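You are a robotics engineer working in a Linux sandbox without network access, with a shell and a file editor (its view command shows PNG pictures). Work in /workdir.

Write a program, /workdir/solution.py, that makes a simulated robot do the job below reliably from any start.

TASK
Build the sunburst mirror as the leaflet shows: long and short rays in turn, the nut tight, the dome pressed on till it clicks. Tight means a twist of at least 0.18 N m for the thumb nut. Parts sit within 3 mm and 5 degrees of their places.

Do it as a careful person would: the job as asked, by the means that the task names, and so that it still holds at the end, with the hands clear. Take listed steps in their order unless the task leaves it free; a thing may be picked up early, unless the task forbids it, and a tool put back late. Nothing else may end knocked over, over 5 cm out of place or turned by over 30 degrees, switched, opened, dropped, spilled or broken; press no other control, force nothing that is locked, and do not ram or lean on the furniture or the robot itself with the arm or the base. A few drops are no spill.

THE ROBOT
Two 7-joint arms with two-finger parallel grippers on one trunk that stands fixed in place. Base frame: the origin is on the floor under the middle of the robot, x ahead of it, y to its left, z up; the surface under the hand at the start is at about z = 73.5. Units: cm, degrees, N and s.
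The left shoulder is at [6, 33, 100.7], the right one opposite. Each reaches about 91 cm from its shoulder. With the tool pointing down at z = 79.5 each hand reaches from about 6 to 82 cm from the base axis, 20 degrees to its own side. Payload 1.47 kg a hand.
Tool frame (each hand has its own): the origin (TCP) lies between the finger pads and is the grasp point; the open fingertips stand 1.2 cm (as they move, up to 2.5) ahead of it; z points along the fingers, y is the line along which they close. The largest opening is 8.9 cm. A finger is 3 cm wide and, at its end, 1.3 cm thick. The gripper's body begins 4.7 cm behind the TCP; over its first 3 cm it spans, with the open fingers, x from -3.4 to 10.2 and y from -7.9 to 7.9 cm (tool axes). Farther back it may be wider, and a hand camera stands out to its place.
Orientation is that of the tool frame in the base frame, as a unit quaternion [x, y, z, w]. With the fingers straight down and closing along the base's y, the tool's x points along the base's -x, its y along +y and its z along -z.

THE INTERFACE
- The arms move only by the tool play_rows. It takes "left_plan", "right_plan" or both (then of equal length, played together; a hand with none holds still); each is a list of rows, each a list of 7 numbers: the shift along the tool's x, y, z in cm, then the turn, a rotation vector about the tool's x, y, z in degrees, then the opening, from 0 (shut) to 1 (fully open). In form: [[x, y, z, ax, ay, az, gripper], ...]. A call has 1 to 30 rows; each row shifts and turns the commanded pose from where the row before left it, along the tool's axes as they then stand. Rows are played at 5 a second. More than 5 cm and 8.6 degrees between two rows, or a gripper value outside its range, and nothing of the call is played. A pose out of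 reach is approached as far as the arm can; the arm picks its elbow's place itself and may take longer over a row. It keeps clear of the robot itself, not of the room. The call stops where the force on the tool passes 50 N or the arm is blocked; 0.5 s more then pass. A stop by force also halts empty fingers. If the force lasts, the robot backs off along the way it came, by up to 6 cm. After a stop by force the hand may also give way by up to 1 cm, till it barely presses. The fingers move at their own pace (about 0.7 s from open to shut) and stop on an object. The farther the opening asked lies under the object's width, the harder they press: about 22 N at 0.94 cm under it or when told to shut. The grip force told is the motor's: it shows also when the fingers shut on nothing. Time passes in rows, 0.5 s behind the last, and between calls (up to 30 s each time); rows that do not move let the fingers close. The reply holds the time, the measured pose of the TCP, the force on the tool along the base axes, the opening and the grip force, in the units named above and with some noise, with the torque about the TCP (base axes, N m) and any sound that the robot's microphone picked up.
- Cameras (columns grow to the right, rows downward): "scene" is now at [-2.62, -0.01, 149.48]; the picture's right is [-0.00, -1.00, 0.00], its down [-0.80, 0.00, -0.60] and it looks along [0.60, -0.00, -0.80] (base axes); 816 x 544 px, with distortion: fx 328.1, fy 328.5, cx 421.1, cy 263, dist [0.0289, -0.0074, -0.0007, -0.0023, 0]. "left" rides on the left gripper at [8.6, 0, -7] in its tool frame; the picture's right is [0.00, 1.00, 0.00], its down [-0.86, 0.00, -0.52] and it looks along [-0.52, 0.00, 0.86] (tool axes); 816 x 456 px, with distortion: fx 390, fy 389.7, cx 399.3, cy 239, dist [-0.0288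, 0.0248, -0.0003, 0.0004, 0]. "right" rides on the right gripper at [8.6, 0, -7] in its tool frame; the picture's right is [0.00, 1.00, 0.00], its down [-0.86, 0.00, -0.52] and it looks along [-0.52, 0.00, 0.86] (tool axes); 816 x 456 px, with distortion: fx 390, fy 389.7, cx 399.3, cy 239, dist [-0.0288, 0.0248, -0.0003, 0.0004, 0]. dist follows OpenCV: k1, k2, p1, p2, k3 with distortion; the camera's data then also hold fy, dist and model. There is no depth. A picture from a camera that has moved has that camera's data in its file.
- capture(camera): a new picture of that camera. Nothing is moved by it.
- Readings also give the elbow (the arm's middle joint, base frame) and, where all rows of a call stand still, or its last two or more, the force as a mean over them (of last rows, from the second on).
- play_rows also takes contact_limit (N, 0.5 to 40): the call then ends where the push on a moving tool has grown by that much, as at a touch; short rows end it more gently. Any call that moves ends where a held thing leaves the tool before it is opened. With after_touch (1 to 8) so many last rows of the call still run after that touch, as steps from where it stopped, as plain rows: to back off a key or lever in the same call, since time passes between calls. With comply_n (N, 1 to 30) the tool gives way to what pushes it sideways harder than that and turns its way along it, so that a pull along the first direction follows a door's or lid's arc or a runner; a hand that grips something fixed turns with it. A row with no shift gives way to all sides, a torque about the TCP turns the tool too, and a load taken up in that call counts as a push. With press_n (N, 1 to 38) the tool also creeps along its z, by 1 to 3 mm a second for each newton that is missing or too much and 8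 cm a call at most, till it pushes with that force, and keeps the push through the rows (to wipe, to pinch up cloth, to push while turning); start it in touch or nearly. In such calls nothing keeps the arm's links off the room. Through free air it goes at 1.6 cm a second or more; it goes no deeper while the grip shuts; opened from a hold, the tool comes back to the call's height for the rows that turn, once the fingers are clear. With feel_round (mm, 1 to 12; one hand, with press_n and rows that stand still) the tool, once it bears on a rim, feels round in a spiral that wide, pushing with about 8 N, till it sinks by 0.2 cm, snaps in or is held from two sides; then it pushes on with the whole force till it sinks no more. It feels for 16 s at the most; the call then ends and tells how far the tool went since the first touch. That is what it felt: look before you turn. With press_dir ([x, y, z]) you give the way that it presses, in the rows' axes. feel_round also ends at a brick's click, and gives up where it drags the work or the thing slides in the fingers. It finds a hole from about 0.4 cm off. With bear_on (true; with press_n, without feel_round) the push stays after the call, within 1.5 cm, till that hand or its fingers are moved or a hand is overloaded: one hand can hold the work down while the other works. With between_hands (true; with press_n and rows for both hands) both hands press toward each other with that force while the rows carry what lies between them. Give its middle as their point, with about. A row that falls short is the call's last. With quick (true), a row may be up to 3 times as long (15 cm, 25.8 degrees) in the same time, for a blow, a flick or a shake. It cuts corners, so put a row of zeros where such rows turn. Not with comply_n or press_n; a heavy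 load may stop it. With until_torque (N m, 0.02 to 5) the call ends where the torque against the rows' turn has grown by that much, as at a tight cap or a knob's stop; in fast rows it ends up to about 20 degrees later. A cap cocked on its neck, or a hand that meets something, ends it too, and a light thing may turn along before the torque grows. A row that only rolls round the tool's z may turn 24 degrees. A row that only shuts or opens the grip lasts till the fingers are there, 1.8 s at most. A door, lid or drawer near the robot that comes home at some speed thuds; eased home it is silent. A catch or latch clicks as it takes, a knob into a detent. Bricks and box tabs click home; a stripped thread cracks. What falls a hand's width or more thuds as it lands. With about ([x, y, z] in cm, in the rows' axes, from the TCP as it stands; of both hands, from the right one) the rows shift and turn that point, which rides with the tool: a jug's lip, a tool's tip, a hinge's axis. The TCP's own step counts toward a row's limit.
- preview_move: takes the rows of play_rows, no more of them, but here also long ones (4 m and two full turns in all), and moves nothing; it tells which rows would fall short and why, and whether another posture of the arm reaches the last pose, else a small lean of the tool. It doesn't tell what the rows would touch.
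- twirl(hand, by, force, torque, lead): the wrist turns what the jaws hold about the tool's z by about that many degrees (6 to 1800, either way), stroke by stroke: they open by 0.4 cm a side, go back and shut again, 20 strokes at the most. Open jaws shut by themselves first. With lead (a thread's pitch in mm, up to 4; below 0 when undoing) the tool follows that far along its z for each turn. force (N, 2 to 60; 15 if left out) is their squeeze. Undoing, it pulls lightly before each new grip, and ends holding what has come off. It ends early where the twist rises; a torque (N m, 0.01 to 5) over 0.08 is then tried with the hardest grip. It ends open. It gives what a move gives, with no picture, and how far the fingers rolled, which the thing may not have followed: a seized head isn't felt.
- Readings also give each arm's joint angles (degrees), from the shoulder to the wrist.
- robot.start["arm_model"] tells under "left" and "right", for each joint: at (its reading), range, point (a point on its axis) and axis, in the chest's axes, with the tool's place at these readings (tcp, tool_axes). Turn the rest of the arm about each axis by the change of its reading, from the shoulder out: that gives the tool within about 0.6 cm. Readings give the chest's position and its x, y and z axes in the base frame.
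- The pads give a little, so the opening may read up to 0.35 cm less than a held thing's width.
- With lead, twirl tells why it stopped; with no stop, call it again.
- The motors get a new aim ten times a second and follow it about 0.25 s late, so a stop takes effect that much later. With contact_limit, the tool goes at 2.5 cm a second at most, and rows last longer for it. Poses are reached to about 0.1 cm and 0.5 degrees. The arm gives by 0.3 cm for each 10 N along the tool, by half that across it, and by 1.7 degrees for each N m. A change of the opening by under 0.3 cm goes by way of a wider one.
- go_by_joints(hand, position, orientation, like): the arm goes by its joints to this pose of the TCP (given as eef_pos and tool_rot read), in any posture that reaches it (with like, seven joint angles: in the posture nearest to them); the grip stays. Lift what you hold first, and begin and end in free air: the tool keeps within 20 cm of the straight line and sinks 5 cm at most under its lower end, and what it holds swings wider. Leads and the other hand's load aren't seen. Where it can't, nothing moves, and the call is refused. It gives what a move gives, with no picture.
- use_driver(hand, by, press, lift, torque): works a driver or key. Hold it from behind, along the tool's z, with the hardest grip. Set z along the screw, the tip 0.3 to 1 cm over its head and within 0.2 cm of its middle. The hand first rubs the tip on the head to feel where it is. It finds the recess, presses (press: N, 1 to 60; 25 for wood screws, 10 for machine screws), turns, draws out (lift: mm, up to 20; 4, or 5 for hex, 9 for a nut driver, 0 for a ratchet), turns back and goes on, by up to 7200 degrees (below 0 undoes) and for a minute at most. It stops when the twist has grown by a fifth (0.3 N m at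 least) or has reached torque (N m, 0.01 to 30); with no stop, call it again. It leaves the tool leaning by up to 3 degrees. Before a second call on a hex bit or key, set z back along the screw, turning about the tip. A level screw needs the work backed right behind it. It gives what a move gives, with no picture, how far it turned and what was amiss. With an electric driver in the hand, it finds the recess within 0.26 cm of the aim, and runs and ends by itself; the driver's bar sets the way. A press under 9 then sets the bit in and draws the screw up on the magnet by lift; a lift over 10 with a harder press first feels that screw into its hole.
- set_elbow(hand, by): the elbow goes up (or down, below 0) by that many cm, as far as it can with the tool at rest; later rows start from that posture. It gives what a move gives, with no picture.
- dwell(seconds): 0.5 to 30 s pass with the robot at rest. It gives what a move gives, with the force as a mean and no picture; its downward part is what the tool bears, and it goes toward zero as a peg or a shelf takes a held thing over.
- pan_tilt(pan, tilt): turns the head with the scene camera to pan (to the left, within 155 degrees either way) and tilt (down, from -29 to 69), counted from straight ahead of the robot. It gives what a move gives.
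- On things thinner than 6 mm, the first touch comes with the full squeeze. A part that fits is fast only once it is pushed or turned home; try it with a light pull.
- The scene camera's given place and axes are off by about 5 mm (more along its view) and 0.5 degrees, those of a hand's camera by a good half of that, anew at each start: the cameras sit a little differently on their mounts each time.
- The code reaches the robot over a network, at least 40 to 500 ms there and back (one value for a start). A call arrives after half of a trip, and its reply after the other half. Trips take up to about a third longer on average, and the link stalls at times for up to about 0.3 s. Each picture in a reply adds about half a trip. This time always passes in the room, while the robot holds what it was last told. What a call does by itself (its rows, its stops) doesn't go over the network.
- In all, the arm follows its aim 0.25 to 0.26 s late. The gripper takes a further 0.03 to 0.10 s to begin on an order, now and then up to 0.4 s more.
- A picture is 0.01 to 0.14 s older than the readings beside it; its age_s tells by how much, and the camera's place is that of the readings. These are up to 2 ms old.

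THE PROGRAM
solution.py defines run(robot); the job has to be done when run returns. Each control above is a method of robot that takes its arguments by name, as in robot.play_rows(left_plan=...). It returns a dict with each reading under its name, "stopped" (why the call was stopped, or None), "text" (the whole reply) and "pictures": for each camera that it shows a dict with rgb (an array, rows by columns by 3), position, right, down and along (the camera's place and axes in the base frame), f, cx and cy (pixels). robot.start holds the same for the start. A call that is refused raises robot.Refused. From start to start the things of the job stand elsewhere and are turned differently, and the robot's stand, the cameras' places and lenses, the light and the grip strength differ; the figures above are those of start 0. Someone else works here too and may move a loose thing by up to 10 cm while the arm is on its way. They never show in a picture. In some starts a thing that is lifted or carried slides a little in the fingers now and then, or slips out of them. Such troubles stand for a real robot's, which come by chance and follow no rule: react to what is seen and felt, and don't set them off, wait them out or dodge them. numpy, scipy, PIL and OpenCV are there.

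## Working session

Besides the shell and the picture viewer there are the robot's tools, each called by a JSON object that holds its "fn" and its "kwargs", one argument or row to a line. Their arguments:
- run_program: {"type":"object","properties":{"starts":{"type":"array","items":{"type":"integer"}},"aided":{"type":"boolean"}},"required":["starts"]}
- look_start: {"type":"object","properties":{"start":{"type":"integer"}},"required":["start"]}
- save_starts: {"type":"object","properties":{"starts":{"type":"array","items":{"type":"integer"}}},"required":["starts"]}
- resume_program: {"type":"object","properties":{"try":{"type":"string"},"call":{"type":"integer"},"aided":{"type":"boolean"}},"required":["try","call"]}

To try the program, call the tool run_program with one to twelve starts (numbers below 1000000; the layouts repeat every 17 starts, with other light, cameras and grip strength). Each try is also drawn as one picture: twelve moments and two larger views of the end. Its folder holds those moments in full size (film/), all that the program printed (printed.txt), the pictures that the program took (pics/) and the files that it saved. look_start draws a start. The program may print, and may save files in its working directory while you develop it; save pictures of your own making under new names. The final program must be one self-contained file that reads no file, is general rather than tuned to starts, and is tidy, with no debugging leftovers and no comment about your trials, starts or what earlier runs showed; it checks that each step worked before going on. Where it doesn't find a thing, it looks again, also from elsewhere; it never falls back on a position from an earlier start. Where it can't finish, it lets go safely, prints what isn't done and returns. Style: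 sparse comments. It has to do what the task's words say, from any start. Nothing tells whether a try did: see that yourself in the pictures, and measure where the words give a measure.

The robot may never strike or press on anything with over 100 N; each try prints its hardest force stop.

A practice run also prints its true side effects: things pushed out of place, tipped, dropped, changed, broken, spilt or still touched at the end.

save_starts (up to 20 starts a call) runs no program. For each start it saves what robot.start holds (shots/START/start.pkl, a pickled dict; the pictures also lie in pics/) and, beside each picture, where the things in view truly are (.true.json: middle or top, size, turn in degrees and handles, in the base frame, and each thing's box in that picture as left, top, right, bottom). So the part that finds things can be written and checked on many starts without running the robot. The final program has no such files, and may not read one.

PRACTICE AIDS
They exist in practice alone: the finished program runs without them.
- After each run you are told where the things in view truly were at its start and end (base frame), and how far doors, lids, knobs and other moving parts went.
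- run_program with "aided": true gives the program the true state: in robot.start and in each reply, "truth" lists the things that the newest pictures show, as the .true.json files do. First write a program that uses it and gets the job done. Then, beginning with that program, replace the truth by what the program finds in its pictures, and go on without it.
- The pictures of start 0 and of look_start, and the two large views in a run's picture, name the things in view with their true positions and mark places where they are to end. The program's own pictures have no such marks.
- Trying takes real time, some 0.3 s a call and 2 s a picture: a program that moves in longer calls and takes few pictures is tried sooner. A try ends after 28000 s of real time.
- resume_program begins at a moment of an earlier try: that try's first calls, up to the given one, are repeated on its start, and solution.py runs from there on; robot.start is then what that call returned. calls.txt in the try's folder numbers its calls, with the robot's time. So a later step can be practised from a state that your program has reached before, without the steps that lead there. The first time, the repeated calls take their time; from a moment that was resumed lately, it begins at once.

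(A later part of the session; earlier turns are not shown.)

```bash
cd /workdir && cat dev/src/d_vision.py dev/src/e_scene.py
```

```text
# ---------------------------------------------------------------- vision

SCALE = 5                         # pixels per cm in a view from straight above
LEAST_SCORE = {"hub": 1.15, "long": 1.25, "short": 1.35, "bezel": 1.15, "nut": 1.3, "dome": 1.1}


def sample(image, uv):
    count = uv.size // 2
    rows = np.zeros((count // 512 + 1, 512, 2), np.float32)
    rows.reshape(-1, 2)[:count] = uv.reshape(-1, 2)
    values = cv2.remap(image, rows, None, cv2.INTER_LINEAR)
    return values.reshape(-1, *image.shape[2:])[:count].reshape(uv.shape[:-1] + image.shape[2:])


def finger_corners(gap, side):
    """Corners of a finger and its linkage in the tool frame."""
    tip = tip_ahead(gap)
    levels = ((tip, 0.0, 1.4), (tip - 4.6, 0.0, 2.3), (tip - 6.5, 0.0, 4.2))
    return np.array([[x, side * (gap / 2 + y), z] for z, *ys in levels for y in ys for x in (-1.6, 1.6)])


class View:
    """A picture and the place of its camera. Blueness is counted from that of the table."""

    def __init__(self, picture, arm=None):
        self.picture, self.arm = picture, arm
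        self.log = np.log(picture["rgb"].astype(np.float32) + 10)
        self.blue = cv2.GaussianBlur(self.log[..., 2] - self.log[..., 0], (0, 0), 1.0)
        self.blue -= max(np.median(self.blue[self.blue > np.percentile(self.blue, 96) - 0.13]), 0.1)
        self.open = np.zeros(self.blue.shape, np.uint8)
        self.open[4:-4, 4:-4] = 1
        self.remount(arm.mount if arm else np.zeros(6))
        if arm:
            self.pose = arm.pose
            for side in (1, -1):
                self.paint(self.open, finger_corners(arm.opening, side) @ self.pose.axes.T + self.pose.p, 0)

    def remount(self, mount):
        u, _, v = np.linalg.svd(np.array([self.picture[axis] for axis in ("right", "down", "along")], float))
        self.position = np.array(self.picture["position"]) + mount[:3] @ u @ v
        self.axes = rot(mount[3:]) @ u @ v

    def project(self, points):
        q = (points - self.position) @ self.axes.T
        x, y = (np.clip(q[..., i] / np.maximum(q[..., 2], 0.1), -1.6, 1.6) for i in (0, 1))
        k1, k2, p1, p2, k3 = self.picture["dist"]
        r2 = x * x + y * y
        radial = 1 + r2 * (k1 + r2 * (k2 + r2 * k3))
        u = x * radial + 2 * p1 * x * y + p2 * (r2 + 2 * x * x)
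        v = y * radial + 2 * p2 * x * y + p1 * (r2 + 2 * y * y)
        return np.stack([self.picture["f"] * u + self.picture["cx"], self.picture["fy"] * v + self.picture["cy"]], -1)

    def paint(self, image, points, value):
        cv2.fillConvexPoly(image, cv2.convexHull(np.round(self.project(points)).astype(np.int32)), value)

    def shows(self, points):
        return sample(self.open, self.project(points)) > 0

    def cover(self, image, part, value, margin):
        """Paints a part's silhouette, widened by a margin."""
        outline = part.outline()
        outline = (outline[:, None] + ring(margin, 8)).reshape(-1, 2)
        self.paint(image, np.vstack([np.insert(outline, 2, part.z + z, 1) for z in (0, HEIGHT[part.kind])]), value)

    def colours(self, part):
        """The blueness at points all over a part's top, as far as they are in sight."""
        points = np.insert(part.xy + 0.6 * (part.outline() - part.xy), 2, part.z + 1.2, 1)
        points = np.vstack([points, (points + np.roll(points, 3, 0)) / 2])
        return sample(self.blue, self.project(points))[self.shows(points)]

    def misses(self, part):
        """Whether there is bare table where the part should be."""
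        colours = self.colours(part)
        return len(colours) >= 8 and np.mean(colours > -0.1) > 0.5

    def measure(self, edges, reach):
        """The strongest edge within some pixels of each model edge: its place, its normal and whether it is there."""
        points, normals = edges[:, :3], edges[:, 3:6]
        uv = self.project(points)
        tangent = self.project(points + 0.01 * np.cross(normals, UP)) - uv
        tangent /= np.maximum(np.linalg.norm(tangent, axis=1, keepdims=True), 1e-9)
        normal = tangent[:, ::-1] * (1, -1)
        normal *= np.sign(((self.project(points + 0.01 * normals) - uv) * normal).sum(1, keepdims=True))
        steps = np.arange(-reach - 1, reach + 1.01, 0.25)
        line = uv[:, None] + steps[:, None] * normal[:, None]
        profile = np.mean([sample(self.log, line + aside * tangent[:, None]) for aside in (-1.5, 0, 1.5)], 0)
        jump = profile[:, :-8] - profile[:, 8:]
        jump = np.where(edges[:, 6:] > 0, jump[..., 0], np.linalg.norm(jump, axis=-1))
        best = np.clip(jump.argmax(1), 1, jump.shape[1] - 2)
        a, b, c = (jump[np.arange(len(best)), best + i] for i in (-1, 0, 1))
        offset = steps[4 + best] + 0.25 * np.clip(0.5 * (a - c) / np.minimum(a - 2 * b + c, -1e-6), -1, 1)
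        return uv + offset[:, None] * normal, normal, (b > 0.15) & (sample(self.open, line) > 0).all(1)

    def misfit(self, edges, measured):
        uv, normal, found = measured
        return ((self.project(edges[:, :3]) - uv) * normal).sum(1)[found]

    def fit(self, part, reaches=(7, 5, 3), rises=False):
        """The part moved onto its edges in the picture, scored by the share of the visible edges that agree."""
        own = part.own_edges()
        turns = part.kind in RAYS or part.kind == "hub"

        def edges(x):
            return moved(own, at(x, x[3] if rises else part.z), rot_z(x[2] if turns else part.yaw))

        def misfit(x):
            return np.append(self.misfit(edges(x), measured), (x - start) * (0.05, 0.05, 0.02, 0.5))

        x = start = np.array([*part.xy, part.yaw, part.z])
        for reach in reaches:
            measured = self.measure(edges(x), reach)
            x = least_squares(misfit, x, loss="cauchy", f_scale=0.7, max_nfev=12).x
        visible = max(self.shows(edges(x)[:, :3]).sum(), 0.35 * len(own))
        agreeing = (abs(self.misfit(edges(x), measured)) < 1.3).sum()
        return replace(part, xy=x[:2], yaw=x[2], z=x[3], score=float(agreeing / visible), view=self)

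    def refine(self, rough):
        """Fits a roughly placed part. An uncorrected camera misjudges heights, so the height is then left free."""
        if self.position[2] > TABLE + 25:
            return self.fit(rough, (4, 3))
        if not self.arm.mount.any():
            return replace(self.fit(rough, (9, 6, 4, 3), rises=True), z=rough.z)
        part = self.fit(rough)
        if part.score < 0.6 and part.kind != "hub":
            raised = self.fit(rough, (12, 8, 5, 3), rises=True)
            if raised.z > rough.z + 0.4 and raised.score > part.score + 0.15:
                return raised
        return part

    def from_above(self, centre, radius, z):
        """Maps of edge direction and of what isn't table, as seen from straight above."""
        steps = (np.arange(4 * int(radius * SCALE)) + 0.5) / (2 * SCALE) - int(radius * SCALE) / SCALE
        x, y = np.meshgrid(centre[0] + steps, centre[1] + steps)
        uv = self.project(np.stack([x, y, np.full_like(x, z)], -1))
        log, blue, seen = (cv2.resize(sample(image, uv), None, fx=0.5, fy=0.5, interpolation=cv2.INTER_AREA)
                           for image in (self.log, self.blue, self.open.astype(np.float32)))
        seen = cv2.erode(seen, np.ones((3, 3))) > 0.99
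        dx, dy = cv2.Scharr(log, -1, 1, 0) / 16, cv2.Scharr(log, -1, 0, 1) / 16
        xx, yy, xy = (dx * dx).sum(-1), (dy * dy).sum(-1), (dx * dy).sum(-1)
        table = np.clip(cv2.dilate(cv2.blur(np.where(seen, blue, -1), (5, 5)), np.ones((21, 21))), -0.12, 0.05)
        thing = np.clip((table - blue - 0.07) / 0.12, 0, 1)
        maps = np.dstack([(xx - yy) / (xx + yy + 0.1), 2 * xy / (xx + yy + 0.1), thing - 0.5]) * seen[..., None]
        return maps.astype(np.float32), centre - (int(radius * SCALE) - 0.5) / SCALE

    def search(self, model, maps, corner, least):
        """Places where a part like the model may lie, best first."""
        period = 360 if model.kind in RAYS or 0 < len(model.slots) else 30 if model.kind == "hub" else 5
        yaws = model.yaw + np.arange(0, period, 5)
        stencils = [stencil(replace(model, xy=np.zeros(2), yaw=yaw)) for yaw in yaws]
        half = max(len(s) for s in stencils) // 2
        size = [fft.next_fast_len(len(maps) + half, True)] * 2
        spectrum = fft.rfft2(maps.transpose(2, 0, 1), size)
        scores = [fft.irfft2((spectrum * fft.rfft2(s.transpose(2, 0, 1), size).conj()).sum(0), size) for s in stencils]
        scores = np.array([np.roll(score, len(s) // 2, (0, 1))[:len(maps), :len(maps)] for score, s in zip(scores, stencils)])
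        best = scores.max(0)
        rows, columns = np.nonzero((best > least) & (best == cv2.dilate(best, np.ones((9, 9)))))
        found = [replace(model, xy=corner + np.array([c, r]) / SCALE, yaw=yaws[scores[:, r, c].argmax()], score=float(best[r, c]))
                 for r, c in zip(rows, columns)]
        return sorted(found, key=lambda part: -part.score)

    def track(self, parts):
        """Those of these parts that show clearly where they were."""
        near = [part for part in parts if length(at(part.xy, part.z) - self.position) < 25
                and self.shows(part.edges()[:, :3]).mean() > 0.8 and not self.misses(part)]
        return [replace(part, score=part.score + 0.5) for part in map(self.refine, near) if part.score > 0.6]

    def detect(self, models):
        """All parts like the models that lie below the camera, scored by their match and their fit together."""
        height = self.position[2] - TABLE
        maps, corner = self.from_above(self.position[:2] + height * self.axes[2, :2], min(1.2 * height, 34), TABLE + 1.3)
        found = []
        for model in models:
            rivals = []
            for rough in self.search(model, maps, corner, 0.4 if model.kind == "hub" else 0.5)[:12]:
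                if any(part.overlaps(rough) for part in rivals if part.score > 1.5):
                    continue
                part = self.refine(rough)
                part.score += rough.score
                colours = self.colours(part)
                golden = len(colours) > 0 and np.median(colours) < -0.7
                if part.score > LEAST_SCORE[part.kind] and not (golden and part.kind in ("short", "dome")):
                    rivals.append(part)
            found += rivals
        return found


def stencil(part):
    """What the maps of a view from above hold where this part lies, weighted so that a match sums to about one."""
    pieces = part.pieces()
    half = int(SCALE * (max(np.linalg.norm(piece.outline(), axis=1).max() for piece in pieces) + 1.6)) + 1
    steps = np.arange(-half, half + 1) / SCALE
    distance = np.min([piece.distance(np.dstack(np.meshgrid(steps, steps))) for piece in pieces], 0)
    inside, around = distance < -0.1, (distance > 0.6) & (distance < 1.5)
    edges = part.edges()
    doubled = 2 * np.arctan2(edges[:, 4], edges[:, 3])
    image = np.zeros(distance.shape + (2,))
    columns, rows = np.round(edges[:, :2].T * SCALE).astype(int) + half
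    np.add.at(image, (rows, columns), np.column_stack([np.cos(doubled), np.sin(doubled)]) / len(edges))
    return 0.5 * np.dstack([image, inside / inside.sum() - around / around.sum()]).astype(np.float32)


def calibrate(views, part):
    """The correction of a hand camera's mount that makes its views of one part agree, and how well they then do."""
    def edges(x):
        return replace(part, xy=x[6:8], yaw=x[8]).edges()

    def misfit(x, measured):
        model = edges(x)
        for view in views:
            view.remount(x[:6])
        prior = np.concatenate([x[:6], 0.1 * (x[6:] - start[6:])])
        return np.concatenate([view.misfit(model, m) for view, m in zip(views, measured)] + [prior])

    x = start = np.concatenate([views[0].arm.mount, part.xy, [part.yaw]])
    measured = []
    for view in views:
        sighted = max((p for p in view.detect([part]) if p.overlaps(part)), key=lambda p: p.score, default=None)
        if sighted is None:
            return None
        sighted.yaw = part.yaw + wrap(sighted.yaw - part.yaw, 30)
        measured.append(view.measure(sighted.edges(), 3))
    for reach in (4, 3, None):
        x = least_squares(misfit, x, args=(measured,), loss="soft_l1", f_scale=0.5).x
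        errors = misfit(x, measured)
        if reach:
            measured = [view.measure(edges(x), reach) for view in views]
    return x[:6] if np.median(abs(errors)) < 0.9 else None


# ---------------------------------------------------------------- the table and what is on it

CELL = 0.5
GRID = np.dstack(np.meshgrid(np.arange(12, 102, CELL), np.arange(-72, 76, CELL), indexing="ij"))
LEVELS = np.arange(0.5, 29)


def box_points(xs, ys, zs, spacing):
    axes = [np.linspace(low, high, int((high - low) / spacing) + 2) for low, high in (xs, ys, zs)]
    points = np.array(list(itertools.product(*axes)))
    return points[np.any([np.isin(points[:, i], (axis[0], axis[-1])) for i, axis in enumerate(axes)], 0)]


BOXES = np.array([((-3.6, 10.4), (-7.9, 7.9), (-7.7, -4.6)), ((-4.8, 12.3), (-6.5, 6.5), (-14, -7.7)),
                  ((-5.5, 5.5), (-5.5, 5.5), (-29, -14))])
BODY = np.vstack([box_points(*box, 2.5) for box in BOXES])
FINGER = box_points((-1.5, 1.5), (0, 1.3), (-4.5, 0), 0.5)


def finger_points(gap):
    points = FINGER + (0, gap / 2, tip_ahead(gap))
    return np.vstack([points, points * (1, -1, 1)])


def hands_apart(one, other):
    points = (BODY @ other.axes.T + other.p - one.p) @ one.axes
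    outside = np.maximum(np.maximum(BOXES[:, None, :, 0] - points, points - BOXES[:, None, :, 1]), 0)
    return float(np.linalg.norm(outside, axis=-1).min())


def lookup(layer, points):
    index = np.round((np.asarray(points)[..., :2] - GRID[0, 0]) / CELL).astype(int)
    return layer[np.clip(index[..., 0], 0, len(layer) - 1), np.clip(index[..., 1], 0, layer.shape[1] - 1)]


def distance_from(mask):
    return ndimage.distance_transform_edt(~mask) * CELL


class Scene:
    """The job's parts, and the space that other things may take up: all that no picture has shown to be empty."""

    def __init__(self, hub=None):
        self.parts = []
        self.hub_model = hub or Part("hub", np.zeros(2))
        self.solid = np.ones(GRID.shape[:2] + LEVELS.shape, bool)
        self.bare = np.zeros(GRID.shape[:2], bool)
        self.inside = self.height = self.from_things = self.from_tall = None

    def of_kind(self, kind):
        return sorted((part for part in self.parts if part.kind == kind), key=lambda part: -part.score)

    @property
    def hub(self):
        return next(iter(self.of_kind("hub")), None)

    def pieces(self, without=()):
        return [piece for part in self.parts if part not in without for piece in part.pieces()]

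    def nearest(self, part, within):
        near = [other for other in self.of_kind(part.kind) if length(other.xy - part.xy) < within]
        return min(near, key=lambda other: length(other.xy - part.xy), default=None)

    def forget(self, part):
        self.parts = [other for other in self.parts if other is not part]

    def find_hub(self, view):
        """The hub with what is built on it, first looked for where it was."""
        if self.hub:
            if view.shows(self.hub.edges()[:, :3]).mean() < 0.3 or length(self.hub.xy - view.position[:2]) > 16:
                return []
            hub = view.refine(self.hub)
            if hub.score > 0.6:
                return [replace(hub, score=hub.score + 1)]
        return view.detect([self.hub_model])

    def observe(self, *views):
        built = [piece.kind for piece in self.hub_model.pieces()]
        models = [Part(kind, np.zeros(2)) for kind, count in NEEDED.items() if built.count(kind) < count]
        hubs = [hub for view in views if view.arm for hub in self.find_hub(view)]
        if hubs:
            self.set_hub(max(hubs, key=lambda hub: hub.score))
        elif self.hub and any(view.misses(self.hub) for view in views):
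            self.forget(self.hub)
        taken = self.hub.pieces() if self.hub else []
        loose = [part for part in self.parts if part.kind != "hub"]
        found = []
        for part in sorted((p for view in views if view.arm for p in view.detect(models) + view.track(loose)), key=lambda p: -p.score):
            if not any(part.overlaps(other) for other in found + taken):
                found.append(part)
        self.parts = found + [part for part in self.parts if part.kind == "hub" or not (
            any(part.overlaps(other) for other in found) or any(view.misses(part) for view in views))]
        self.carve(views)

    def set_hub(self, hub):
        self.hub_model = hub
        self.parts = [hub] + [part for part in self.parts if part.kind != "hub"]

    def carve(self, views):
        for view in views:
            table = (view.blue > -0.16).astype(np.uint8)
            table = cv2.morphologyEx(table, cv2.MORPH_CLOSE, np.ones((5, 5)))
            empty = table.copy()
            for piece in self.pieces():
                view.cover(empty, piece, 1, 0.7 if view.arm else 2.0)
            empty = cv2.erode(empty, np.ones((5, 5))) * view.open
            x, y, z = np.nonzero(self.solid)
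            self.solid[x, y, z] = sample(empty, view.project(np.column_stack([GRID[x, y], TABLE + LEVELS[z]]))) == 0
            self.bare |= sample((view.blue > -0.1) * view.open, view.project(np.insert(GRID, 2, TABLE, 2))) > 0
        patches, _ = ndimage.label(ndimage.binary_opening(self.bare, iterations=3))
        top = np.argwhere(patches == 1 + np.bincount(patches.ravel(), minlength=2)[1:].argmax())
        if len(top) == 0:
            raise Trouble("the table is not in sight")
        hull = cv2.fillConvexPoly(np.zeros(patches.shape, np.uint8), cv2.convexHull(top[:, ::-1].astype(np.int32)), 1) > 0
        self.inside = distance_from(~hull) - distance_from(hull)
        self.measure_heights()

    def measure_heights(self):
        self.height = np.cumprod(self.solid, 2).sum(2) * (self.inside > 1.5)
        self.height = np.where(self.height > 0, self.height + 0.8, 0)
        things, _ = ndimage.label(self.height > 0)
        for thing in np.unique(things[self.height > 20]):
            # A tall thing with a long straight foot toward the robot is a leaflet, and leans back from it.
            cells = things == thing
            depths = [GRID[cells] @ unit(angle) for angle in range(-35, 36)]
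            depth = max((depth - depth.min() for depth in depths), key=lambda depth: np.sum(depth < 1.5))
            if np.sum(depth < 1.5) * CELL ** 2 > 18:
                self.height[cells] = np.minimum(self.height[cells], 2.5 + 2.0 * depth)
        self.from_things, self.from_tall = distance_from(self.height > 0), distance_from(self.height > 7)

    def room(self, pose, gap, without=(), load=None):
        """How far the fingers and their load stay from the parts; below zero if the hand meets anything."""
        fingers = finger_points(gap) @ pose.axes.T + pose.p
        points = np.vstack([fingers, BODY @ pose.axes.T + pose.p] + ([np.insert(load.rim(), 2, load.z, 1)] if load else []))
        foreign = lookup(self.height, points)
        if np.any((foreign > 0) & (points[:, 2] < TABLE + foreign)):
            return -1.0
        room = 2.0
        for piece in self.pieces(without):
            low = points[points[:, 2] < piece.z + HEIGHT[piece.kind] + 0.25]
            if len(low) and length(piece.xy - pose.p[:2]) < 22:
                room = min(room, piece.distance(low).min())
        return float(room)
```

```bash
cd /workdir && cat dev/src/f_plan.py
```

```text
# ---------------------------------------------------------------- planning

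@dataclass
class Hold:
    depth: float                  # from the TCP down to the part's underside
    wide: float                   # openings: to come down with, to let go with, asked for and read while holding
    narrow: float
    asked: float
    held: float


HOLD = {"long": Hold(2.78, 3.5, 2.7, 0, 2.1), "short": Hold(2.78, 3.1, 2.25, 0, 1.66),
        "nut": Hold(2.65, 4.4, 3.9, 0, 2.97), "dome": Hold(3.2, 6.9, 6.25, 0, 5.46),
        "bezel": Hold(2.64, 5.3, 5.3, 7.1, 7.1), "hub": Hold(4.1, 2.8, 2.0, 0, 0.75)}
CARRY = 3.4                       # a load's underside is kept this far above the table
ELBOW_ROOM = 2.3                  # left between parts, so that the fingers still get at them


@dataclass
class Grip:
    """How a hand holds a part: the tool's yaw against the part's, and the part's place in the tool frame."""
    arm: Arm
    kind: str
    turn: float
    offset: np.ndarray

    def pose_for(self, part):
        pose = Pose(at(part.xy, part.z), part.yaw + self.turn)
        return pose.shifted(-pose.axes @ self.offset)

    def part_at(self, pose):
        p = pose.p + pose.axes @ self.offset
        return Part(self.kind, p[:2], pose.yaw - self.turn, p[2])


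class Planner:
    """Chooses grips, places and ways from what is known of the scene."""

    def __init__(self, arms):
        self.arms = arms
        self.scene = Scene()
        self.failures = []

    def allows(self, arm, pose, gap, without=(), load=None, room=0.1, spare=0.0):
        return arm.reaches(pose, spare) and self.scene.room(pose, gap, without, load) > room

    def viewpoint(self, arm, pose, gap, height=7.0):
        """A pose from which the camera sees what lies at this one."""
        spots = (pose.shifted(at(ahead * unit(pose.yaw), height)) for ahead in (2.5, 1, 4, -0.5))
        return next((spot for spot in spots if self.allows(arm, spot, gap)), None)

    def approach_gap(self, part, pose):
        hold = HOLD[part.kind]
        gaps = [gap for gap in np.linspace(hold.wide, hold.narrow, 3) if self.scene.room(pose, gap, [part]) > 0.1]
        return max(gaps, key=lambda gap: min(self.scene.room(pose, gap, [part]), (gap - hold.narrow) / 2 + 0.3), default=None)

    def failed(self, arm, pose):
        return sum(name == arm.name and length(p.p - pose.p) < 1.5 and abs(wrap(p.yaw - pose.yaw)) < 20
                   for name, p in self.failures)

    def strain(self, arm, pose):
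        """A cost that grows toward the limits of an arm's reach, and where it has failed before."""
        return (max(length(pose.p[:2] - arm.shoulder[:2]) - 55, 0) / 8 + (arm.twist(pose) / 120) ** 4
                + 3 * self.failed(arm, pose))

    def grips(self, part):
        """The ways to take a part as (cost, grip), the best first."""
        options = []
        for arm, turn in itertools.product(self.arms, (0, 180) if part.kind in RAYS else range(0, 360, 15)):
            grip = Grip(arm, part.kind, turn, HOLD[part.kind].depth * UP)
            pose = grip.pose_for(part)
            gap = arm.reaches(pose) and self.failed(arm, pose) < 3 and self.approach_gap(part, pose)
            if gap and self.viewpoint(arm, pose, gap):
                options.append((self.strain(arm, pose) - min(self.scene.room(pose, gap, [part]), 1), grip))
        return sorted(options, key=lambda option: option[0])

    def free_slots(self, kind):
        slots = self.scene.hub.slots
        first = next(iter(slots), None)
        return [slot for slot in range(12) if slot not in slots
                and (first is None or ((slot - first) % 2 == 0) == (slots[first] == kind))]

    def crowding(self, target, moved_part, gap=ELBOW_ROOM):
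        """The loose parts that are too close to a place."""
        return [part for part in self.scene.parts if part.kind != "hub" and part is not moved_part and target.gap_to(part) < gap]

    def fits_slot(self, grip, hub, slot, without):
        pose, gap = grip.pose_for(hub.seat(grip.kind, slot)), HOLD[grip.kind].narrow
        return (self.allows(grip.arm, pose, gap, without, spare=1.0)
                and self.viewpoint(grip.arm, Pose(at(hub.xy, pose.p[2]), pose.yaw), gap, 5.5) is not None)

    def insertion(self, kind, current):
        """The best ray to put in next, its grip and its slot."""
        hub, options = self.scene.hub, []
        for ray in self.scene.of_kind(kind):
            for (cost, grip), slot in itertools.product(self.grips(ray), self.free_slots(kind)):
                pose = grip.pose_for(hub.seat(kind, slot))
                cost += self.strain(grip.arm, pose) + length(ray.xy - hub.xy) / 15 + 2 * (grip.arm is not current)
                options.append((cost + 0.5 * (grip.turn != 0) + length(ray.xy - pose.p[:2]) / 30, ray, grip, slot))
        options.sort(key=lambda option: option[0])
        return next(((ray, grip, slot) for _, ray, grip, slot in options
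                     if self.fits_slot(grip, hub, slot, [hub, ray]) and not self.crowding(hub.seat(kind, slot), ray)), None)

    def reach_map(self, arm):
        return np.linalg.norm(GRID - arm.shoulder[:2], axis=-1)

    def site(self):
        """The nearest place where the finished mirror has room and both hands can work on it, unless the hub is at one."""
        scene, hub = self.scene, self.scene.hub
        reach = np.array([self.reach_map(arm) for arm in self.arms])
        slack = np.min([scene.inside - 12, scene.from_tall - 18, scene.from_things - 15, 62 - reach.max(0), reach.min(0) - 34], 0)
        grips = [Grip(arm, "long", turn, HOLD["long"].depth * UP) for arm in self.arms for turn in (0, 180)]

        def workable(xy):
            return all(any(self.fits_slot(grip, replace(hub, xy=xy), slot, scene.parts) for grip in grips) for slot in range(12))

        if lookup(slack, hub.xy) > min(0, slack.max() - 2) and workable(hub.xy):
            return None
        cost = (np.linalg.norm(GRID - hub.xy, axis=-1) + 20 * np.maximum(2 - slack, 0))[::3, ::3].ravel()
        sites = GRID[::3, ::3].reshape(-1, 2)[np.argsort(cost)[:100]]
        site = next((xy for xy in sites if workable(xy)), sites[0])
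        return site if length(site - hub.xy) > 1.5 else None

    def parking(self, grip, near, site, moved_part=None, shared=False):
        """A free place for a part, off the site, where the hand (or each hand) can take it again either way round."""
        scene, arm = self.scene, grip.arm
        pieces = scene.pieces([moved_part])
        free = np.min([scene.inside, scene.from_things, np.linalg.norm(GRID - site, axis=-1) - 14.5]
                      + [piece.distance(GRID) for piece in pieces], 0)
        reach = self.reach_map(arm)
        cost = np.linalg.norm(GRID - near, axis=-1) + 2 * np.maximum(16 - scene.from_tall, 0)
        cost += 2 * np.maximum(7 - scene.inside, 0) + np.maximum(reach - 58, 0)
        if shared:
            cost += 10 * np.maximum(np.max([self.reach_map(each) for each in self.arms], 0) - 66, 0)
        usable = (free > ELBOW_ROOM + 1) & (reach > 28) & (reach < 66)
        usable[1::2] = usable[:, 1::2] = False
        for xy in GRID[usable][np.argsort(cost[usable])]:
            azimuth = np.mean([each.azimuth(xy) for each in (self.arms if shared else [arm])])
            for twist in (90, -90, 75, -75, 105, -105) if shared else (90, -90, 60, -60, 120, -120):
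                spot = Part(grip.kind, xy, azimuth + 180 + twist - grip.turn)
                pose, gap = grip.pose_for(spot), HOLD[grip.kind].wide
                if (lookup(free, spot.rim()).min() > ELBOW_ROOM + 0.4 and not self.failed(arm, pose)
                        and self.allows(arm, pose, gap, [moved_part], room=0.5) and self.viewpoint(arm, pose, gap)):
                    return spot
        return None

    def way(self, arm, goal):
        """Poses that lead round the things on the table to a goal."""
        start, grip = arm.aim, arm.grip
        level = max(start.p[2], goal.p[2], TABLE + CARRY + (grip.offset[2] if grip else 3))
        for z, back in itertools.product((level, max(level, TABLE + 14), max(level, HIGH)), (0, 5, 10, 16)):
            first, last = start.height(z), goal.height(z)
            poses = [first, first.shifted((-back, 0, 0)), last.shifted((-back, 0, 0)), last]
            twists = [arm.twist_now()] + [arm.twist(pose) for pose in poses[1:]]
            steps = [step for a, b, twist in zip(poses, poses[1:], twists) for step in arm.course(a, b, twist, 2.0)]
            loads = [grip and grip.part_at(step) for step in steps]
            if all(self.scene.room(step, max(arm.gap, arm.opening), load=load) > 0 and length(step.p[:2] - arm.shoulder[:2]) > 20
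                   and (load is None or back == 0 or lookup(self.scene.inside, load.xy) > 2)
                   for step, load in zip(steps, loads)):
                return poses + [goal]
        raise Trouble("no free way")

    def leaning(self, tip, direction, angle, yaw):
        """The pose of shut fingers that lean toward a heading, with their lowest edge at a point."""
        pose = Pose(tip, yaw, lean(direction, angle))
        corners = np.array(list(itertools.product((-1.5, 1.5), (-1.3, 1.3), [tip_ahead(0)]))) @ pose.axes.T
        return pose.shifted(-corners[corners[:, 2] < corners[:, 2].min() + 0.05].mean(0))

    def dragging(self, part):
        """The hand, its pose on the part and the shift that bring the part to where it can be taken."""
        scene = self.scene
        others = scene.pieces([part])
        free = np.min([scene.inside - 1.5, scene.from_things] + [other.distance(GRID) for other in others], 0)
        rim, middle = part.rim(), part.xy + (0.3 if part.kind == "long" else -0.9 if part.kind == "short" else 0) * unit(part.yaw)
        least = min(lookup(free, rim).min() - 0.3, 0.5)
        top = part.z + {"bezel": 0.38, "hub": 1.4}.get(part.kind, HEIGHT[part.kind])
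        options = []
        for arm, swerve, angle in itertools.product(self.arms, (0, -20, 20, -45, 45), (25, 40)):
            direction = arm.azimuth(part.xy) + swerve
            spot = middle - 2.2 * unit(direction) * (part.kind == "hub")
            pose = self.leaning(at(spot, top), direction, angle, direction + 180)
            if not all(self.allows(arm, pose.raised(up), 0, [part]) for up in (0, 6)) or self.failed(arm, pose) > 1:
                continue
            for course in direction + 180 + np.arange(-60, 61, 20):
                for distance in range(1, 17):
                    shift = distance * unit(course)
                    if lookup(free, rim + shift).min() < least or not self.allows(arm, pose.shifted(at(shift, 0)), 0, [part]):
                        break
                    xy = part.xy + shift
                    lack = (max(length(xy - arm.shoulder[:2]) - 66, 0) + max(ELBOW_ROOM + 0.5 - lookup(free, rim + shift).min(), 0)
                            + max(14 - lookup(scene.from_tall, xy), 0) / 2)
                    if distance >= 3:
                        options.append((lack + distance / 10 + abs(swerve) / 45 + self.failed(arm, pose), arm, pose, shift))
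        return min(options, key=lambda option: option[0])[1:] if options else None

    def pinning(self, arm, helper):
        """Where the helping hand presses on a long ray, and where the other one begins its turn."""
        hub, options = self.scene.hub, []
        starts = [Pose(at(hub.xy, TABLE + 4.6), arm.azimuth(hub.xy) + 180 + twist) for twist in range(-45, 136, 30)]
        starts = [start for start in starts if arm.reaches(start) and self.swing(arm, start) >= 80]
        slots = [slot for slot, kind in hub.slots.items() if kind == "long"]
        for slot, angle, turn in itertools.product(slots, (20, 35, 50), (0, 90, 180, 270)):
            inward = hub.yaw + 30 * slot + 180
            pin = self.leaning(at(hub.xy - 11.5 * unit(inward), TABLE + 1.4), inward, angle, inward + turn)
            if not self.allows(helper, pin, 0, [hub], spare=2):
                continue
            for start in starts:
                hands = min(hands_apart(Pose(start.p, start.yaw - turned), pin) for turned in (0, 25, 50, 75))
                arms = np.linalg.norm(arm.forearm(start)[:, None] - helper.forearm(pin), axis=-1).min()
                if hands > 1.5 and arms > 14:
                    cost = self.strain(helper, pin) + self.strain(arm, start) + angle / 30 - min(hands, 4) / 2 - min(arms, 24) / 8
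                    options.append((cost + max(32 - length(pin.p[:2] - helper.shoulder[:2]), 0) / 4, pin, start))
        return min(options, key=lambda option: option[0])[1:] if options else None

    def swing(self, arm, pose):
        """How far the hand can turn the nut from this pose, up to 200 degrees."""
        for angle in range(20, 201, 20):
            if not self.allows(arm, Pose(pose.p, pose.yaw - angle), HOLD["nut"].wide, [self.scene.hub]):
                return angle - 20
        return 200
```

```bash
cd /workdir && sed -n 1,420p dev/src/g_job.py
```

```text
# ---------------------------------------------------------------- the job

SURVEY = ((46, 48), (65, 35), (46, 22), (63, 9), (48, -4))
CHECK_VIEWS = ((-100, 6, 3, 0), (-50, 13, 1, 4), (0, 5, 3, 0), (50, 11, 2, -4), (100, 6, 3, 0))
TIGHT = 0.28                      # N m


class Builder(Planner):
    def __init__(self, robot):
        self.robot, self.readings = robot, dict(robot.start)
        super().__init__([Arm(robot, name, self.readings) for name in ("left", "right")])
        self.current = None
        self.surveys = 0
        self.tight = self.clicked = False

    def other(self, arm):
        return self.arms[arm is self.arms[0]]

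    def travel(self, arm, goal):
        arm.go(*self.way(arm, goal))

    def park(self, arm):
        if length(arm.aim.p - arm.park.p) > 1:
            arm.move(arm.aim.height(max(HIGH, arm.aim.p[2])), arm.park)
            arm.unwind(arm.park)

    def use(self, arm):
        """Makes an arm ready for work, with the other one out of its way."""
        self.park(self.other(arm))
        if abs(arm.joints[2]) > 40 or self.readings[arm.name + "_elbow"][2] < 108:
            self.park(arm)
        self.current = arm
        return arm

    def survey(self):
        """Looks over the whole table, each time from other places."""
        for arm in self.arms:
            self.park(arm)
            arm.set_gap(1.0)
        self.readings.update(self.robot.pan_tilt(pan=0, tilt=50))
        views = [View(self.robot.capture(camera="scene")["pictures"]["scene"])]
        shift = ((0, 0), (-6, 6), (2, -5))[self.surveys % 3]
        self.surveys += 1
        for arm in self.arms:
            yaw = -90 * arm.side
            for x, y in np.add(SURVEY, shift):
                arm.move(Pose([x, y * arm.side, HIGH + 1], yaw, lean(yaw, -20)))
                views.append(arm.picture())
            self.park(arm)
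        self.scene = Scene(self.scene.hub_model)
        self.scene.observe(*views)
        note("survey", [(p.kind, round(p.score, 2)) for p in self.scene.parts if p.score < 1.5], len(self.scene.parts))

    def look(self, arm, pose):
        if pose is None:
            raise Trouble("no place to look from")
        self.travel(arm, pose)
        view = arm.picture()
        if arm.grip:
            self.gauge(arm, view)
            view.cover(view.open, arm.grip.part_at(arm.pose), 0, 0.5)
        self.scene.observe(view)
        return view

    def sight(self, arm, part, pose, height=7.0):
        """Looks at a part from close by, and from farther up if it doesn't show. It must be where it was thought to be."""
        for extra in (0, 3, 9):
            view = self.look(arm, self.viewpoint(arm, pose, max(arm.gap, arm.opening), height + extra))
            seen = self.scene.nearest(part, 15 if NEEDED[part.kind] == 1 else 2)
            if seen and seen.view is view:
                turns = part.kind in RAYS or part.slots
                if length(seen.xy - part.xy) > 2 or (turns and abs(wrap(seen.yaw - part.yaw)) > 12):
                    raise Trouble(f"the {part.kind} has been moved")
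                seen.yaw = part.yaw + (wrap(seen.yaw - part.yaw, 30) if turns or part.kind == "hub" else 0)
                note("sight", seen, truth=seen)
                return seen
        self.scene.forget(seen)
        raise Trouble(f"the {part.kind} is not where it was")

    def calibrate(self, arm):
        """Finds how the hand's camera really sits, from views of the hub on all sides."""
        self.use(arm).set_gap(4.0)
        hub = self.scene.hub
        views = []
        for twist, height, ahead, aside in CHECK_VIEWS:
            yaw = arm.azimuth(hub.xy) + 180 + twist
            spots = (Pose(at(hub.xy + ahead * unit(yaw) + aside * unit(yaw + 90), TABLE + 2.8 + height + up), yaw) for up in (0, 4))
            spot = next((spot for spot in spots if self.allows(arm, spot, arm.gap)), None)
            if spot:
                self.travel(arm, spot)
                views.append(arm.picture())
        if len(views) < 3:
            raise Trouble("too little room round the hub")
        mount = calibrate(views, hub)
        note("mount", arm.name, mount)
        if mount is not None:
            arm.mount = mount
            for view in {part.view for part in self.scene.parts if part.view and part.view.arm is arm} | set(views):
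                view.remount(mount)
            self.scene.parts = [replace(part.view.fit(part, (7, 4, 3)), score=part.score) if part.view and part.view.arm is arm
                                and part.kind != "hub" else part for part in self.scene.parts]
        self.scene.forget(hub)
        self.scene.observe(views[-1])

    # ---- taking and putting down

    def holds(self, arm, view=None):
        """Whether the load is in the fingers. Of the bezel, which is held from inside, only a picture tells."""
        if arm.grip.kind != "bezel":
            return abs(arm.opening - HOLD[arm.grip.kind].held) < 0.4
        bezel = arm.grip.part_at(arm.pose)
        washer = (view or arm.picture()).fit(replace(bezel, kind="washer", z=bezel.z + 0.2), (12, 8, 5, 3))
        note("washer", washer, washer.xy - bezel.xy, truth=bezel)
        return washer.score > 0.45 and length(washer.xy - bezel.xy) < 0.7

    def check_hold(self, arm, view=None):
        if not self.holds(arm, view):
            raise Trouble(f"the {arm.grip.kind} is not in the fingers")

    def pick(self, grip, part):
        arm, hold = self.use(grip.arm), HOLD[part.kind]
        pose = grip.pose_for(part)
        self.failures.append((arm.name, pose))
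        arm.set_gap(max(hold.wide, 4.0))
        part = self.sight(arm, part, pose, 7.0 if arm.mount.any() else 10.0)
        pose = grip.pose_for(part)
        gap = self.approach_gap(part, pose)
        if gap is None:
            raise Trouble(f"no room for the fingers round the {part.kind}")
        arm.gap = gap
        arm.settle(pose.raised(2.6))
        if part.kind == "bezel":
            arm.lower(pose.p[2] - 0.4)
        else:
            arm.lower(pose.p[2], 4.0, 0.3)
        if arm.pose.p[2] > pose.p[2] + 0.4:
            raise Trouble(f"the fingers met something above the {part.kind}")
        arm.set_gap(hold.asked)
        note("grasp", arm.name, part, grip.turn, gap, arm.opening, arm.pose.p - pose.p)
        if abs(arm.opening - hold.held) > 0.4:
            arm.set_gap(gap)
            self.scene.forget(part)
            raise Trouble(f"the fingers missed the {part.kind}")
        ahead = 0 if part.kind == "bezel" else (part.xy - arm.pose.p[:2]) @ arm.pose.axes[:2, 0]
        grip.offset = np.array([ahead, 0, arm.pose.p[2] - part.z])
        arm.grip = grip
        self.scene.forget(part)
        arm.rise(CARRY + 0.2)
        self.check_hold(arm)
        self.failures.pop()

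    def gauge(self, arm, view):
        """Sees whether the load is still there, and whether it has slid along the fingers."""
        self.check_hold(arm, view)
        grip, along = arm.grip, unit(arm.pose.yaw)
        if grip.kind in ("bezel", "hub"):
            return
        expected = grip.part_at(arm.pose)
        fits = [view.fit(replace(expected, xy=expected.xy + shift * along)) for shift in (0, -0.45, 0.45, -0.9, 0.9)]
        best = max(fits, key=lambda part: part.score)
        shift = (best.xy - expected.xy) @ along
        note("gauge", fits[0], (fits[0].xy - expected.xy) @ rot_z(arm.pose.yaw)[:2, :2], "best", best.score, shift, truth=expected)
        if abs(shift) > 0.35 and best.score > max(0.6, fits[0].score + 0.15 * (best is not fits[0]) - 0.01):
            grip.offset = grip.offset - (shift, 0, 0)
            note("SLID")

    def release(self, arm, lift=0.0):
        if lift:
            arm.rise(lift)
        arm.set_gap(HOLD[arm.grip.kind].narrow)
        arm.grip = None

    def put(self, arm, spot):
        """Sets the load down on the table."""
        grip = arm.grip
        pose = grip.pose_for(spot)
        self.failures.append((arm.name, pose))
        self.look(arm, self.viewpoint(arm, pose, arm.opening, 5.0))
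        if self.crowding(spot, None, 1.0):
            raise Trouble("the place is taken")
        arm.settle(pose.raised(CARRY))
        arm.lower(pose.p[2] - 0.15, step=0.3)
        self.release(arm, 0.4 * (spot.kind == "bezel"))
        arm.rise(4)
        self.failures.pop()
        if spot.kind == "hub":
            self.scene.set_hub(spot)
        else:
            self.scene.parts.append(spot)
        self.sight(arm, spot, pose)

    def set_aside(self, parts, site, shared=False):
        """Carries one of these parts to a free place, or drags one to where it can be taken, or makes room for that."""
        neighbours = [other for part in parts for other in self.crowding(part, part, 7.0)]
        for group in (parts, neighbours):
            for part in group:
                for _, grip in self.grips(part)[:4]:
                    spot = self.parking(grip, part.xy, site, part, shared and group is parts)
                    if spot:
                        self.pick(grip, part)
                        return self.put(grip.arm, spot)
            if any(self.drag(part) for part in group):
                return None
        raise Trouble("the parts in question can't be moved")

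    def drag(self, part):
        """Pulls a part into the open with the tip of the shut fingers."""
        plan = self.dragging(part)
        if plan is None:
            return False
        arm, pose, shift = plan
        self.failures.append((arm.name, pose))
        self.use(arm).set_gap(0)
        view = self.look(arm, pose.raised(6))
        seen = self.scene.nearest(part, 2)
        if seen is None:
            raise Trouble(f"the {part.kind} is not where it was")
        pose = pose.shifted(at(seen.xy - part.xy, 0))
        note("drag", seen, seen.view is view, shift)
        arm.settle(pose.raised(2))
        if arm.lower(pose.p[2] - 0.6):
            arm.move(arm.aim.raised(-0.2), step=0.2)
            arm.move(arm.aim.shifted(at(shift, 0)), step=0.5, press_n=5, press_dir=(-UP @ pose.axes).tolist())
        arm.aim = arm.pose
        arm.rise(5)
        self.scene.forget(seen)
        self.look_round(arm, seen.xy + 0.7 * shift)
        return True

    def look_round(self, arm, xy):
        """Looks at a place and its surroundings from two sides."""
        for twists in ((-60, -100, -20), (60, 100, 20)):
            yaws = (arm.azimuth(xy) + 180 + twist for twist in twists)
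            spots = (Pose(at(xy + 3 * unit(yaw) - back * unit(arm.azimuth(xy)), TABLE + 16), yaw) for yaw in yaws for back in (0, 5, 10))
            spot = next((spot for spot in spots if self.allows(arm, spot, arm.gap)), None)
            if spot:
                self.look(arm, spot)

    # ---- the leaflet's steps

    def move_hub(self, site):
        hub = self.scene.hub
        blockers = self.crowding(replace(hub, xy=site), hub)
        if blockers:
            return self.set_aside(blockers, site)
        for _, grip in self.grips(hub):
            spot = replace(hub, xy=site)
            pose = grip.pose_for(spot)
            if self.allows(grip.arm, pose, HOLD["hub"].wide, [hub]) and self.viewpoint(grip.arm, pose, 4.0):
                self.pick(grip, hub)
                return self.put(grip.arm, spot)
        if not self.drag(hub):
            raise Trouble("the hub can't be moved")

    def bring(self, arm, yaw, height):
        """Carries the load over the hub and sees where the hub is now."""
        hub = self.scene.hub
        return self.sight(arm, hub, Pose(at(hub.xy, TABLE + arm.grip.offset[2]), yaw), height)

    def add_ray(self, kind):
        plan = self.insertion(kind, self.current)
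        if plan is None:
            hub, rays = self.scene.hub, self.scene.of_kind(kind)
            blockers = [part for slot in self.free_slots(kind) for part in self.crowding(hub.seat(kind, slot), None, 3.0)]
            return self.set_aside(blockers or rays, hub.xy, shared=not blockers)
        ray, grip, slot = plan
        arm = grip.arm
        if not arm.mount.any():
            return self.calibrate(arm)
        self.pick(grip, ray)
        self.failures.append((arm.name, grip.pose_for(self.scene.hub.seat(kind, slot))))
        for _ in range(2):
            seat = self.bring(arm, grip.pose_for(self.scene.hub.seat(kind, slot)).yaw, 5.5).seat(kind, slot)
            if self.crowding(seat, None, 0.3):
                raise Trouble("something lies in the way of the slot")
            pose = grip.pose_for(seat)
            self.travel(arm, pose.raised(CARRY))
            arm.settle(pose.raised(1.15))
            sunk = arm.sink(pose.p[2], 0.17)
            note("insert", slot, (arm.pose.p - pose.p) @ rot_z(seat.yaw), truth=seat)
            self.check_hold(arm)
            if sunk:
                break
        self.release(arm)
        arm.rise(3)
        self.check_seat(arm, kind, slot)
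        self.failures.pop()

    def check_seat(self, arm, kind, slot):
        """Counts a ray as put in only if its tang feels flush with the hub and it is seen in its slot."""
        hub = self.scene.hub
        tang = Pose(at(hub.xy + 4.2 * unit(hub.yaw + 30 * slot), TABLE + 1.4 + tip_ahead(0)), arm.aim.yaw)
        arm.gap = 0
        arm.go(tang.raised(1.5))
        flush = arm.sink(tang.p[2], 0.2)
        note("touch", arm.pose.p[2] - tang.p[2])
        arm.gap = 4.0
        self.scene.set_hub(replace(hub, slots={**hub.slots, slot: kind}))
        try:
            hub = self.sight(arm, self.scene.hub, Pose(at(hub.xy, TABLE + 2.8), tang.yaw), 9)
            seat = hub.seat(kind, slot)
            ray = hub.view.fit(seat)
            note("seat", ray, (ray.xy - seat.xy) @ rot_z(seat.yaw)[:2, :2], ray.yaw - seat.yaw, truth=ray)
            if not flush or ray.score < 0.4 or length(ray.xy - seat.xy) > 0.35 or abs(ray.yaw - seat.yaw) > 4:
                self.scene.parts.append(ray)
                raise Trouble("the ray is not in its slot")
        except Trouble:
            del self.scene.hub_model.slots[slot]
            raise

    def take_for_stud(self, kind):
        """Picks up the part; returns the hand that holds it, or nothing if the part had to be moved first."""
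        part, hub = self.scene.of_kind(kind)[0], self.scene.hub
        grip = next((grip for _, grip in self.grips(part) if self.stud_yaw(grip.arm, kind) is not None), None)
        if grip is None:
            return self.set_aside([part], hub.xy)
        if not grip.arm.mount.any():
            return self.calibrate(grip.arm)
        self.pick(grip, part)
        return grip.arm

    def stud_yaw(self, arm, kind):
        hub = self.scene.hub
        for twist in (100, 70, 40, 0) if kind == "nut" else (0, 30, -30, 60, -60, 90, -90):
            pose = Pose(at(hub.xy, TABLE + 4.5), arm.azimuth(hub.xy) + 180 + twist)
            if self.allows(arm, pose, HOLD[kind].wide, [hub], spare=1.0) and self.viewpoint(arm, pose, HOLD[kind].wide, 4):
                return pose.yaw
        return None

    def over_stud(self, arm, kind):
        """Brings the load just over the stud; returns the pose that would hold it in its place."""
        yaw = self.stud_yaw(arm, kind)
        if yaw is None:
            raise Trouble("the hand can't get at the stud")
        seat = replace(self.bring(arm, yaw, 6.5).seat(kind), yaw=yaw - arm.grip.turn)
        pose = arm.grip.pose_for(seat)
        arm.settle(pose.raised(TABLE + CARRY - seat.z))
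        return pose

    def check_stud(self, arm, kind, height):
        """Counts a part as put on only if it is seen in the middle of the hub."""
        hub = self.scene.hub
        self.scene.set_hub(replace(hub, stack=hub.stack + [kind]))
        try:
            hub = self.sight(arm, self.scene.hub, Pose(at(hub.xy, TABLE + 4), arm.aim.yaw))
            part = hub.view.fit(replace(hub.seat(kind), z=TABLE + height), (10, 6, 4, 3))
            note("stacked", part, part.xy - hub.xy, "z", hub.view.fit(part, rises=True).z - TABLE, truth=part)
            if part.score < 0.4 or length(part.xy - hub.xy) > 0.3:
                raise Trouble(f"the {kind} is not on the stud")
        except Trouble:
            self.scene.hub_model.stack.pop()
            raise

    def add_bezel(self):
        arm = self.take_for_stud("bezel")
        if arm:
            for _ in range(3):
                pose = self.over_stud(arm, "bezel")
                sunk = arm.sink(pose.p[2], 0.45)
                note("stud", arm.pose.p - pose.p, truth=self.scene.hub.seat("bezel"))
                if sunk:
                    self.release(arm, 0.4)
                    arm.rise(3)
                    return self.check_stud(arm, "bezel", SEAT_HEIGHT["bezel"])
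            raise Trouble("the bezel doesn't go onto the stud")

    def stroke(self, arm, angle, pace, **options):
        """Grips the nut, turns it, lets go and turns back; returns whether a twist stopped it."""
        count, gap = int(angle / pace), HOLD["nut"].wide
        arm.gap = 0
        rows = [[0] * 7] * 2 + [[0, 0, 0, 0, 0, pace, 0]] * count
        if count < 14:
            rows += [[0] * 6 + [gap]] + [[0, 0, 0, 0, 0, -pace, gap]] * count
        start = arm.aim
        stopped = arm.play(rows, **options)
        note("stroke", stopped, arm.pose.p, wrap(arm.pose.yaw - start.yaw), self.readings[arm.name + "_torque"], arm.opening, truth=self.scene.hub.seat("nut"))
        arm.aim = arm.pose
        arm.set_gap(gap)
        return bool(stopped)

    def add_nut(self):
        arm = self.take_for_stud("nut")
        if arm:
            pose = self.over_stud(arm, "nut")
            arm.lower(pose.p[2] + 0.4, step=0.15)
            note("stud", arm.pose.p - pose.p, truth=self.scene.hub.seat("nut"))
            self.check_hold(arm)
            arm.grip = None
            self.stroke(arm, self.swing(arm, arm.aim), 20, press_n=8)
            arm.rise(3)
            self.check_stud(arm, "nut", 2.45)

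    def tighten(self):
        arms = [arm for arm in self.arms if arm.mount.any() and self.stud_yaw(arm, "nut") is not None]
        if not arms:
            raise Trouble("no hand gets at the nut")
        arm = self.use(self.current if self.current in arms else arms[0])
        arm.set_gap(HOLD["nut"].wide)
        hub = self.scene.hub
        pose = Pose(at(hub.xy, TABLE + 4.6), self.stud_yaw(arm, "nut"))
        hub = self.sight(arm, hub, pose)
        pose = Pose(at(hub.xy, TABLE + 4.6), pose.yaw)
        arm.settle(pose.raised(2))
        angle = self.swing(arm, pose)
        if arm.lower(pose.p[2]) or angle < 60:
            raise Trouble("the fingers don't get round the nut")
        for _ in range(3200 // angle):
            if self.stroke(arm, angle, 20, press_n=8, until_torque=0.12):
                break
            arm.settle(Pose(at(arm.pose.p, pose.p[2]), pose.yaw))
        arm.rise(3)
        self.tighten_pinned(arm)

    def tighten_pinned(self, arm):
        """The last turn, with the other hand holding the work still."""
        helper, hub = self.other(arm), self.scene.hub
        hub = self.sight(arm, hub, Pose(at(hub.xy, TABLE + 4.6), self.stud_yaw(arm, "nut")))
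        plan = self.pinning(arm, helper)
```

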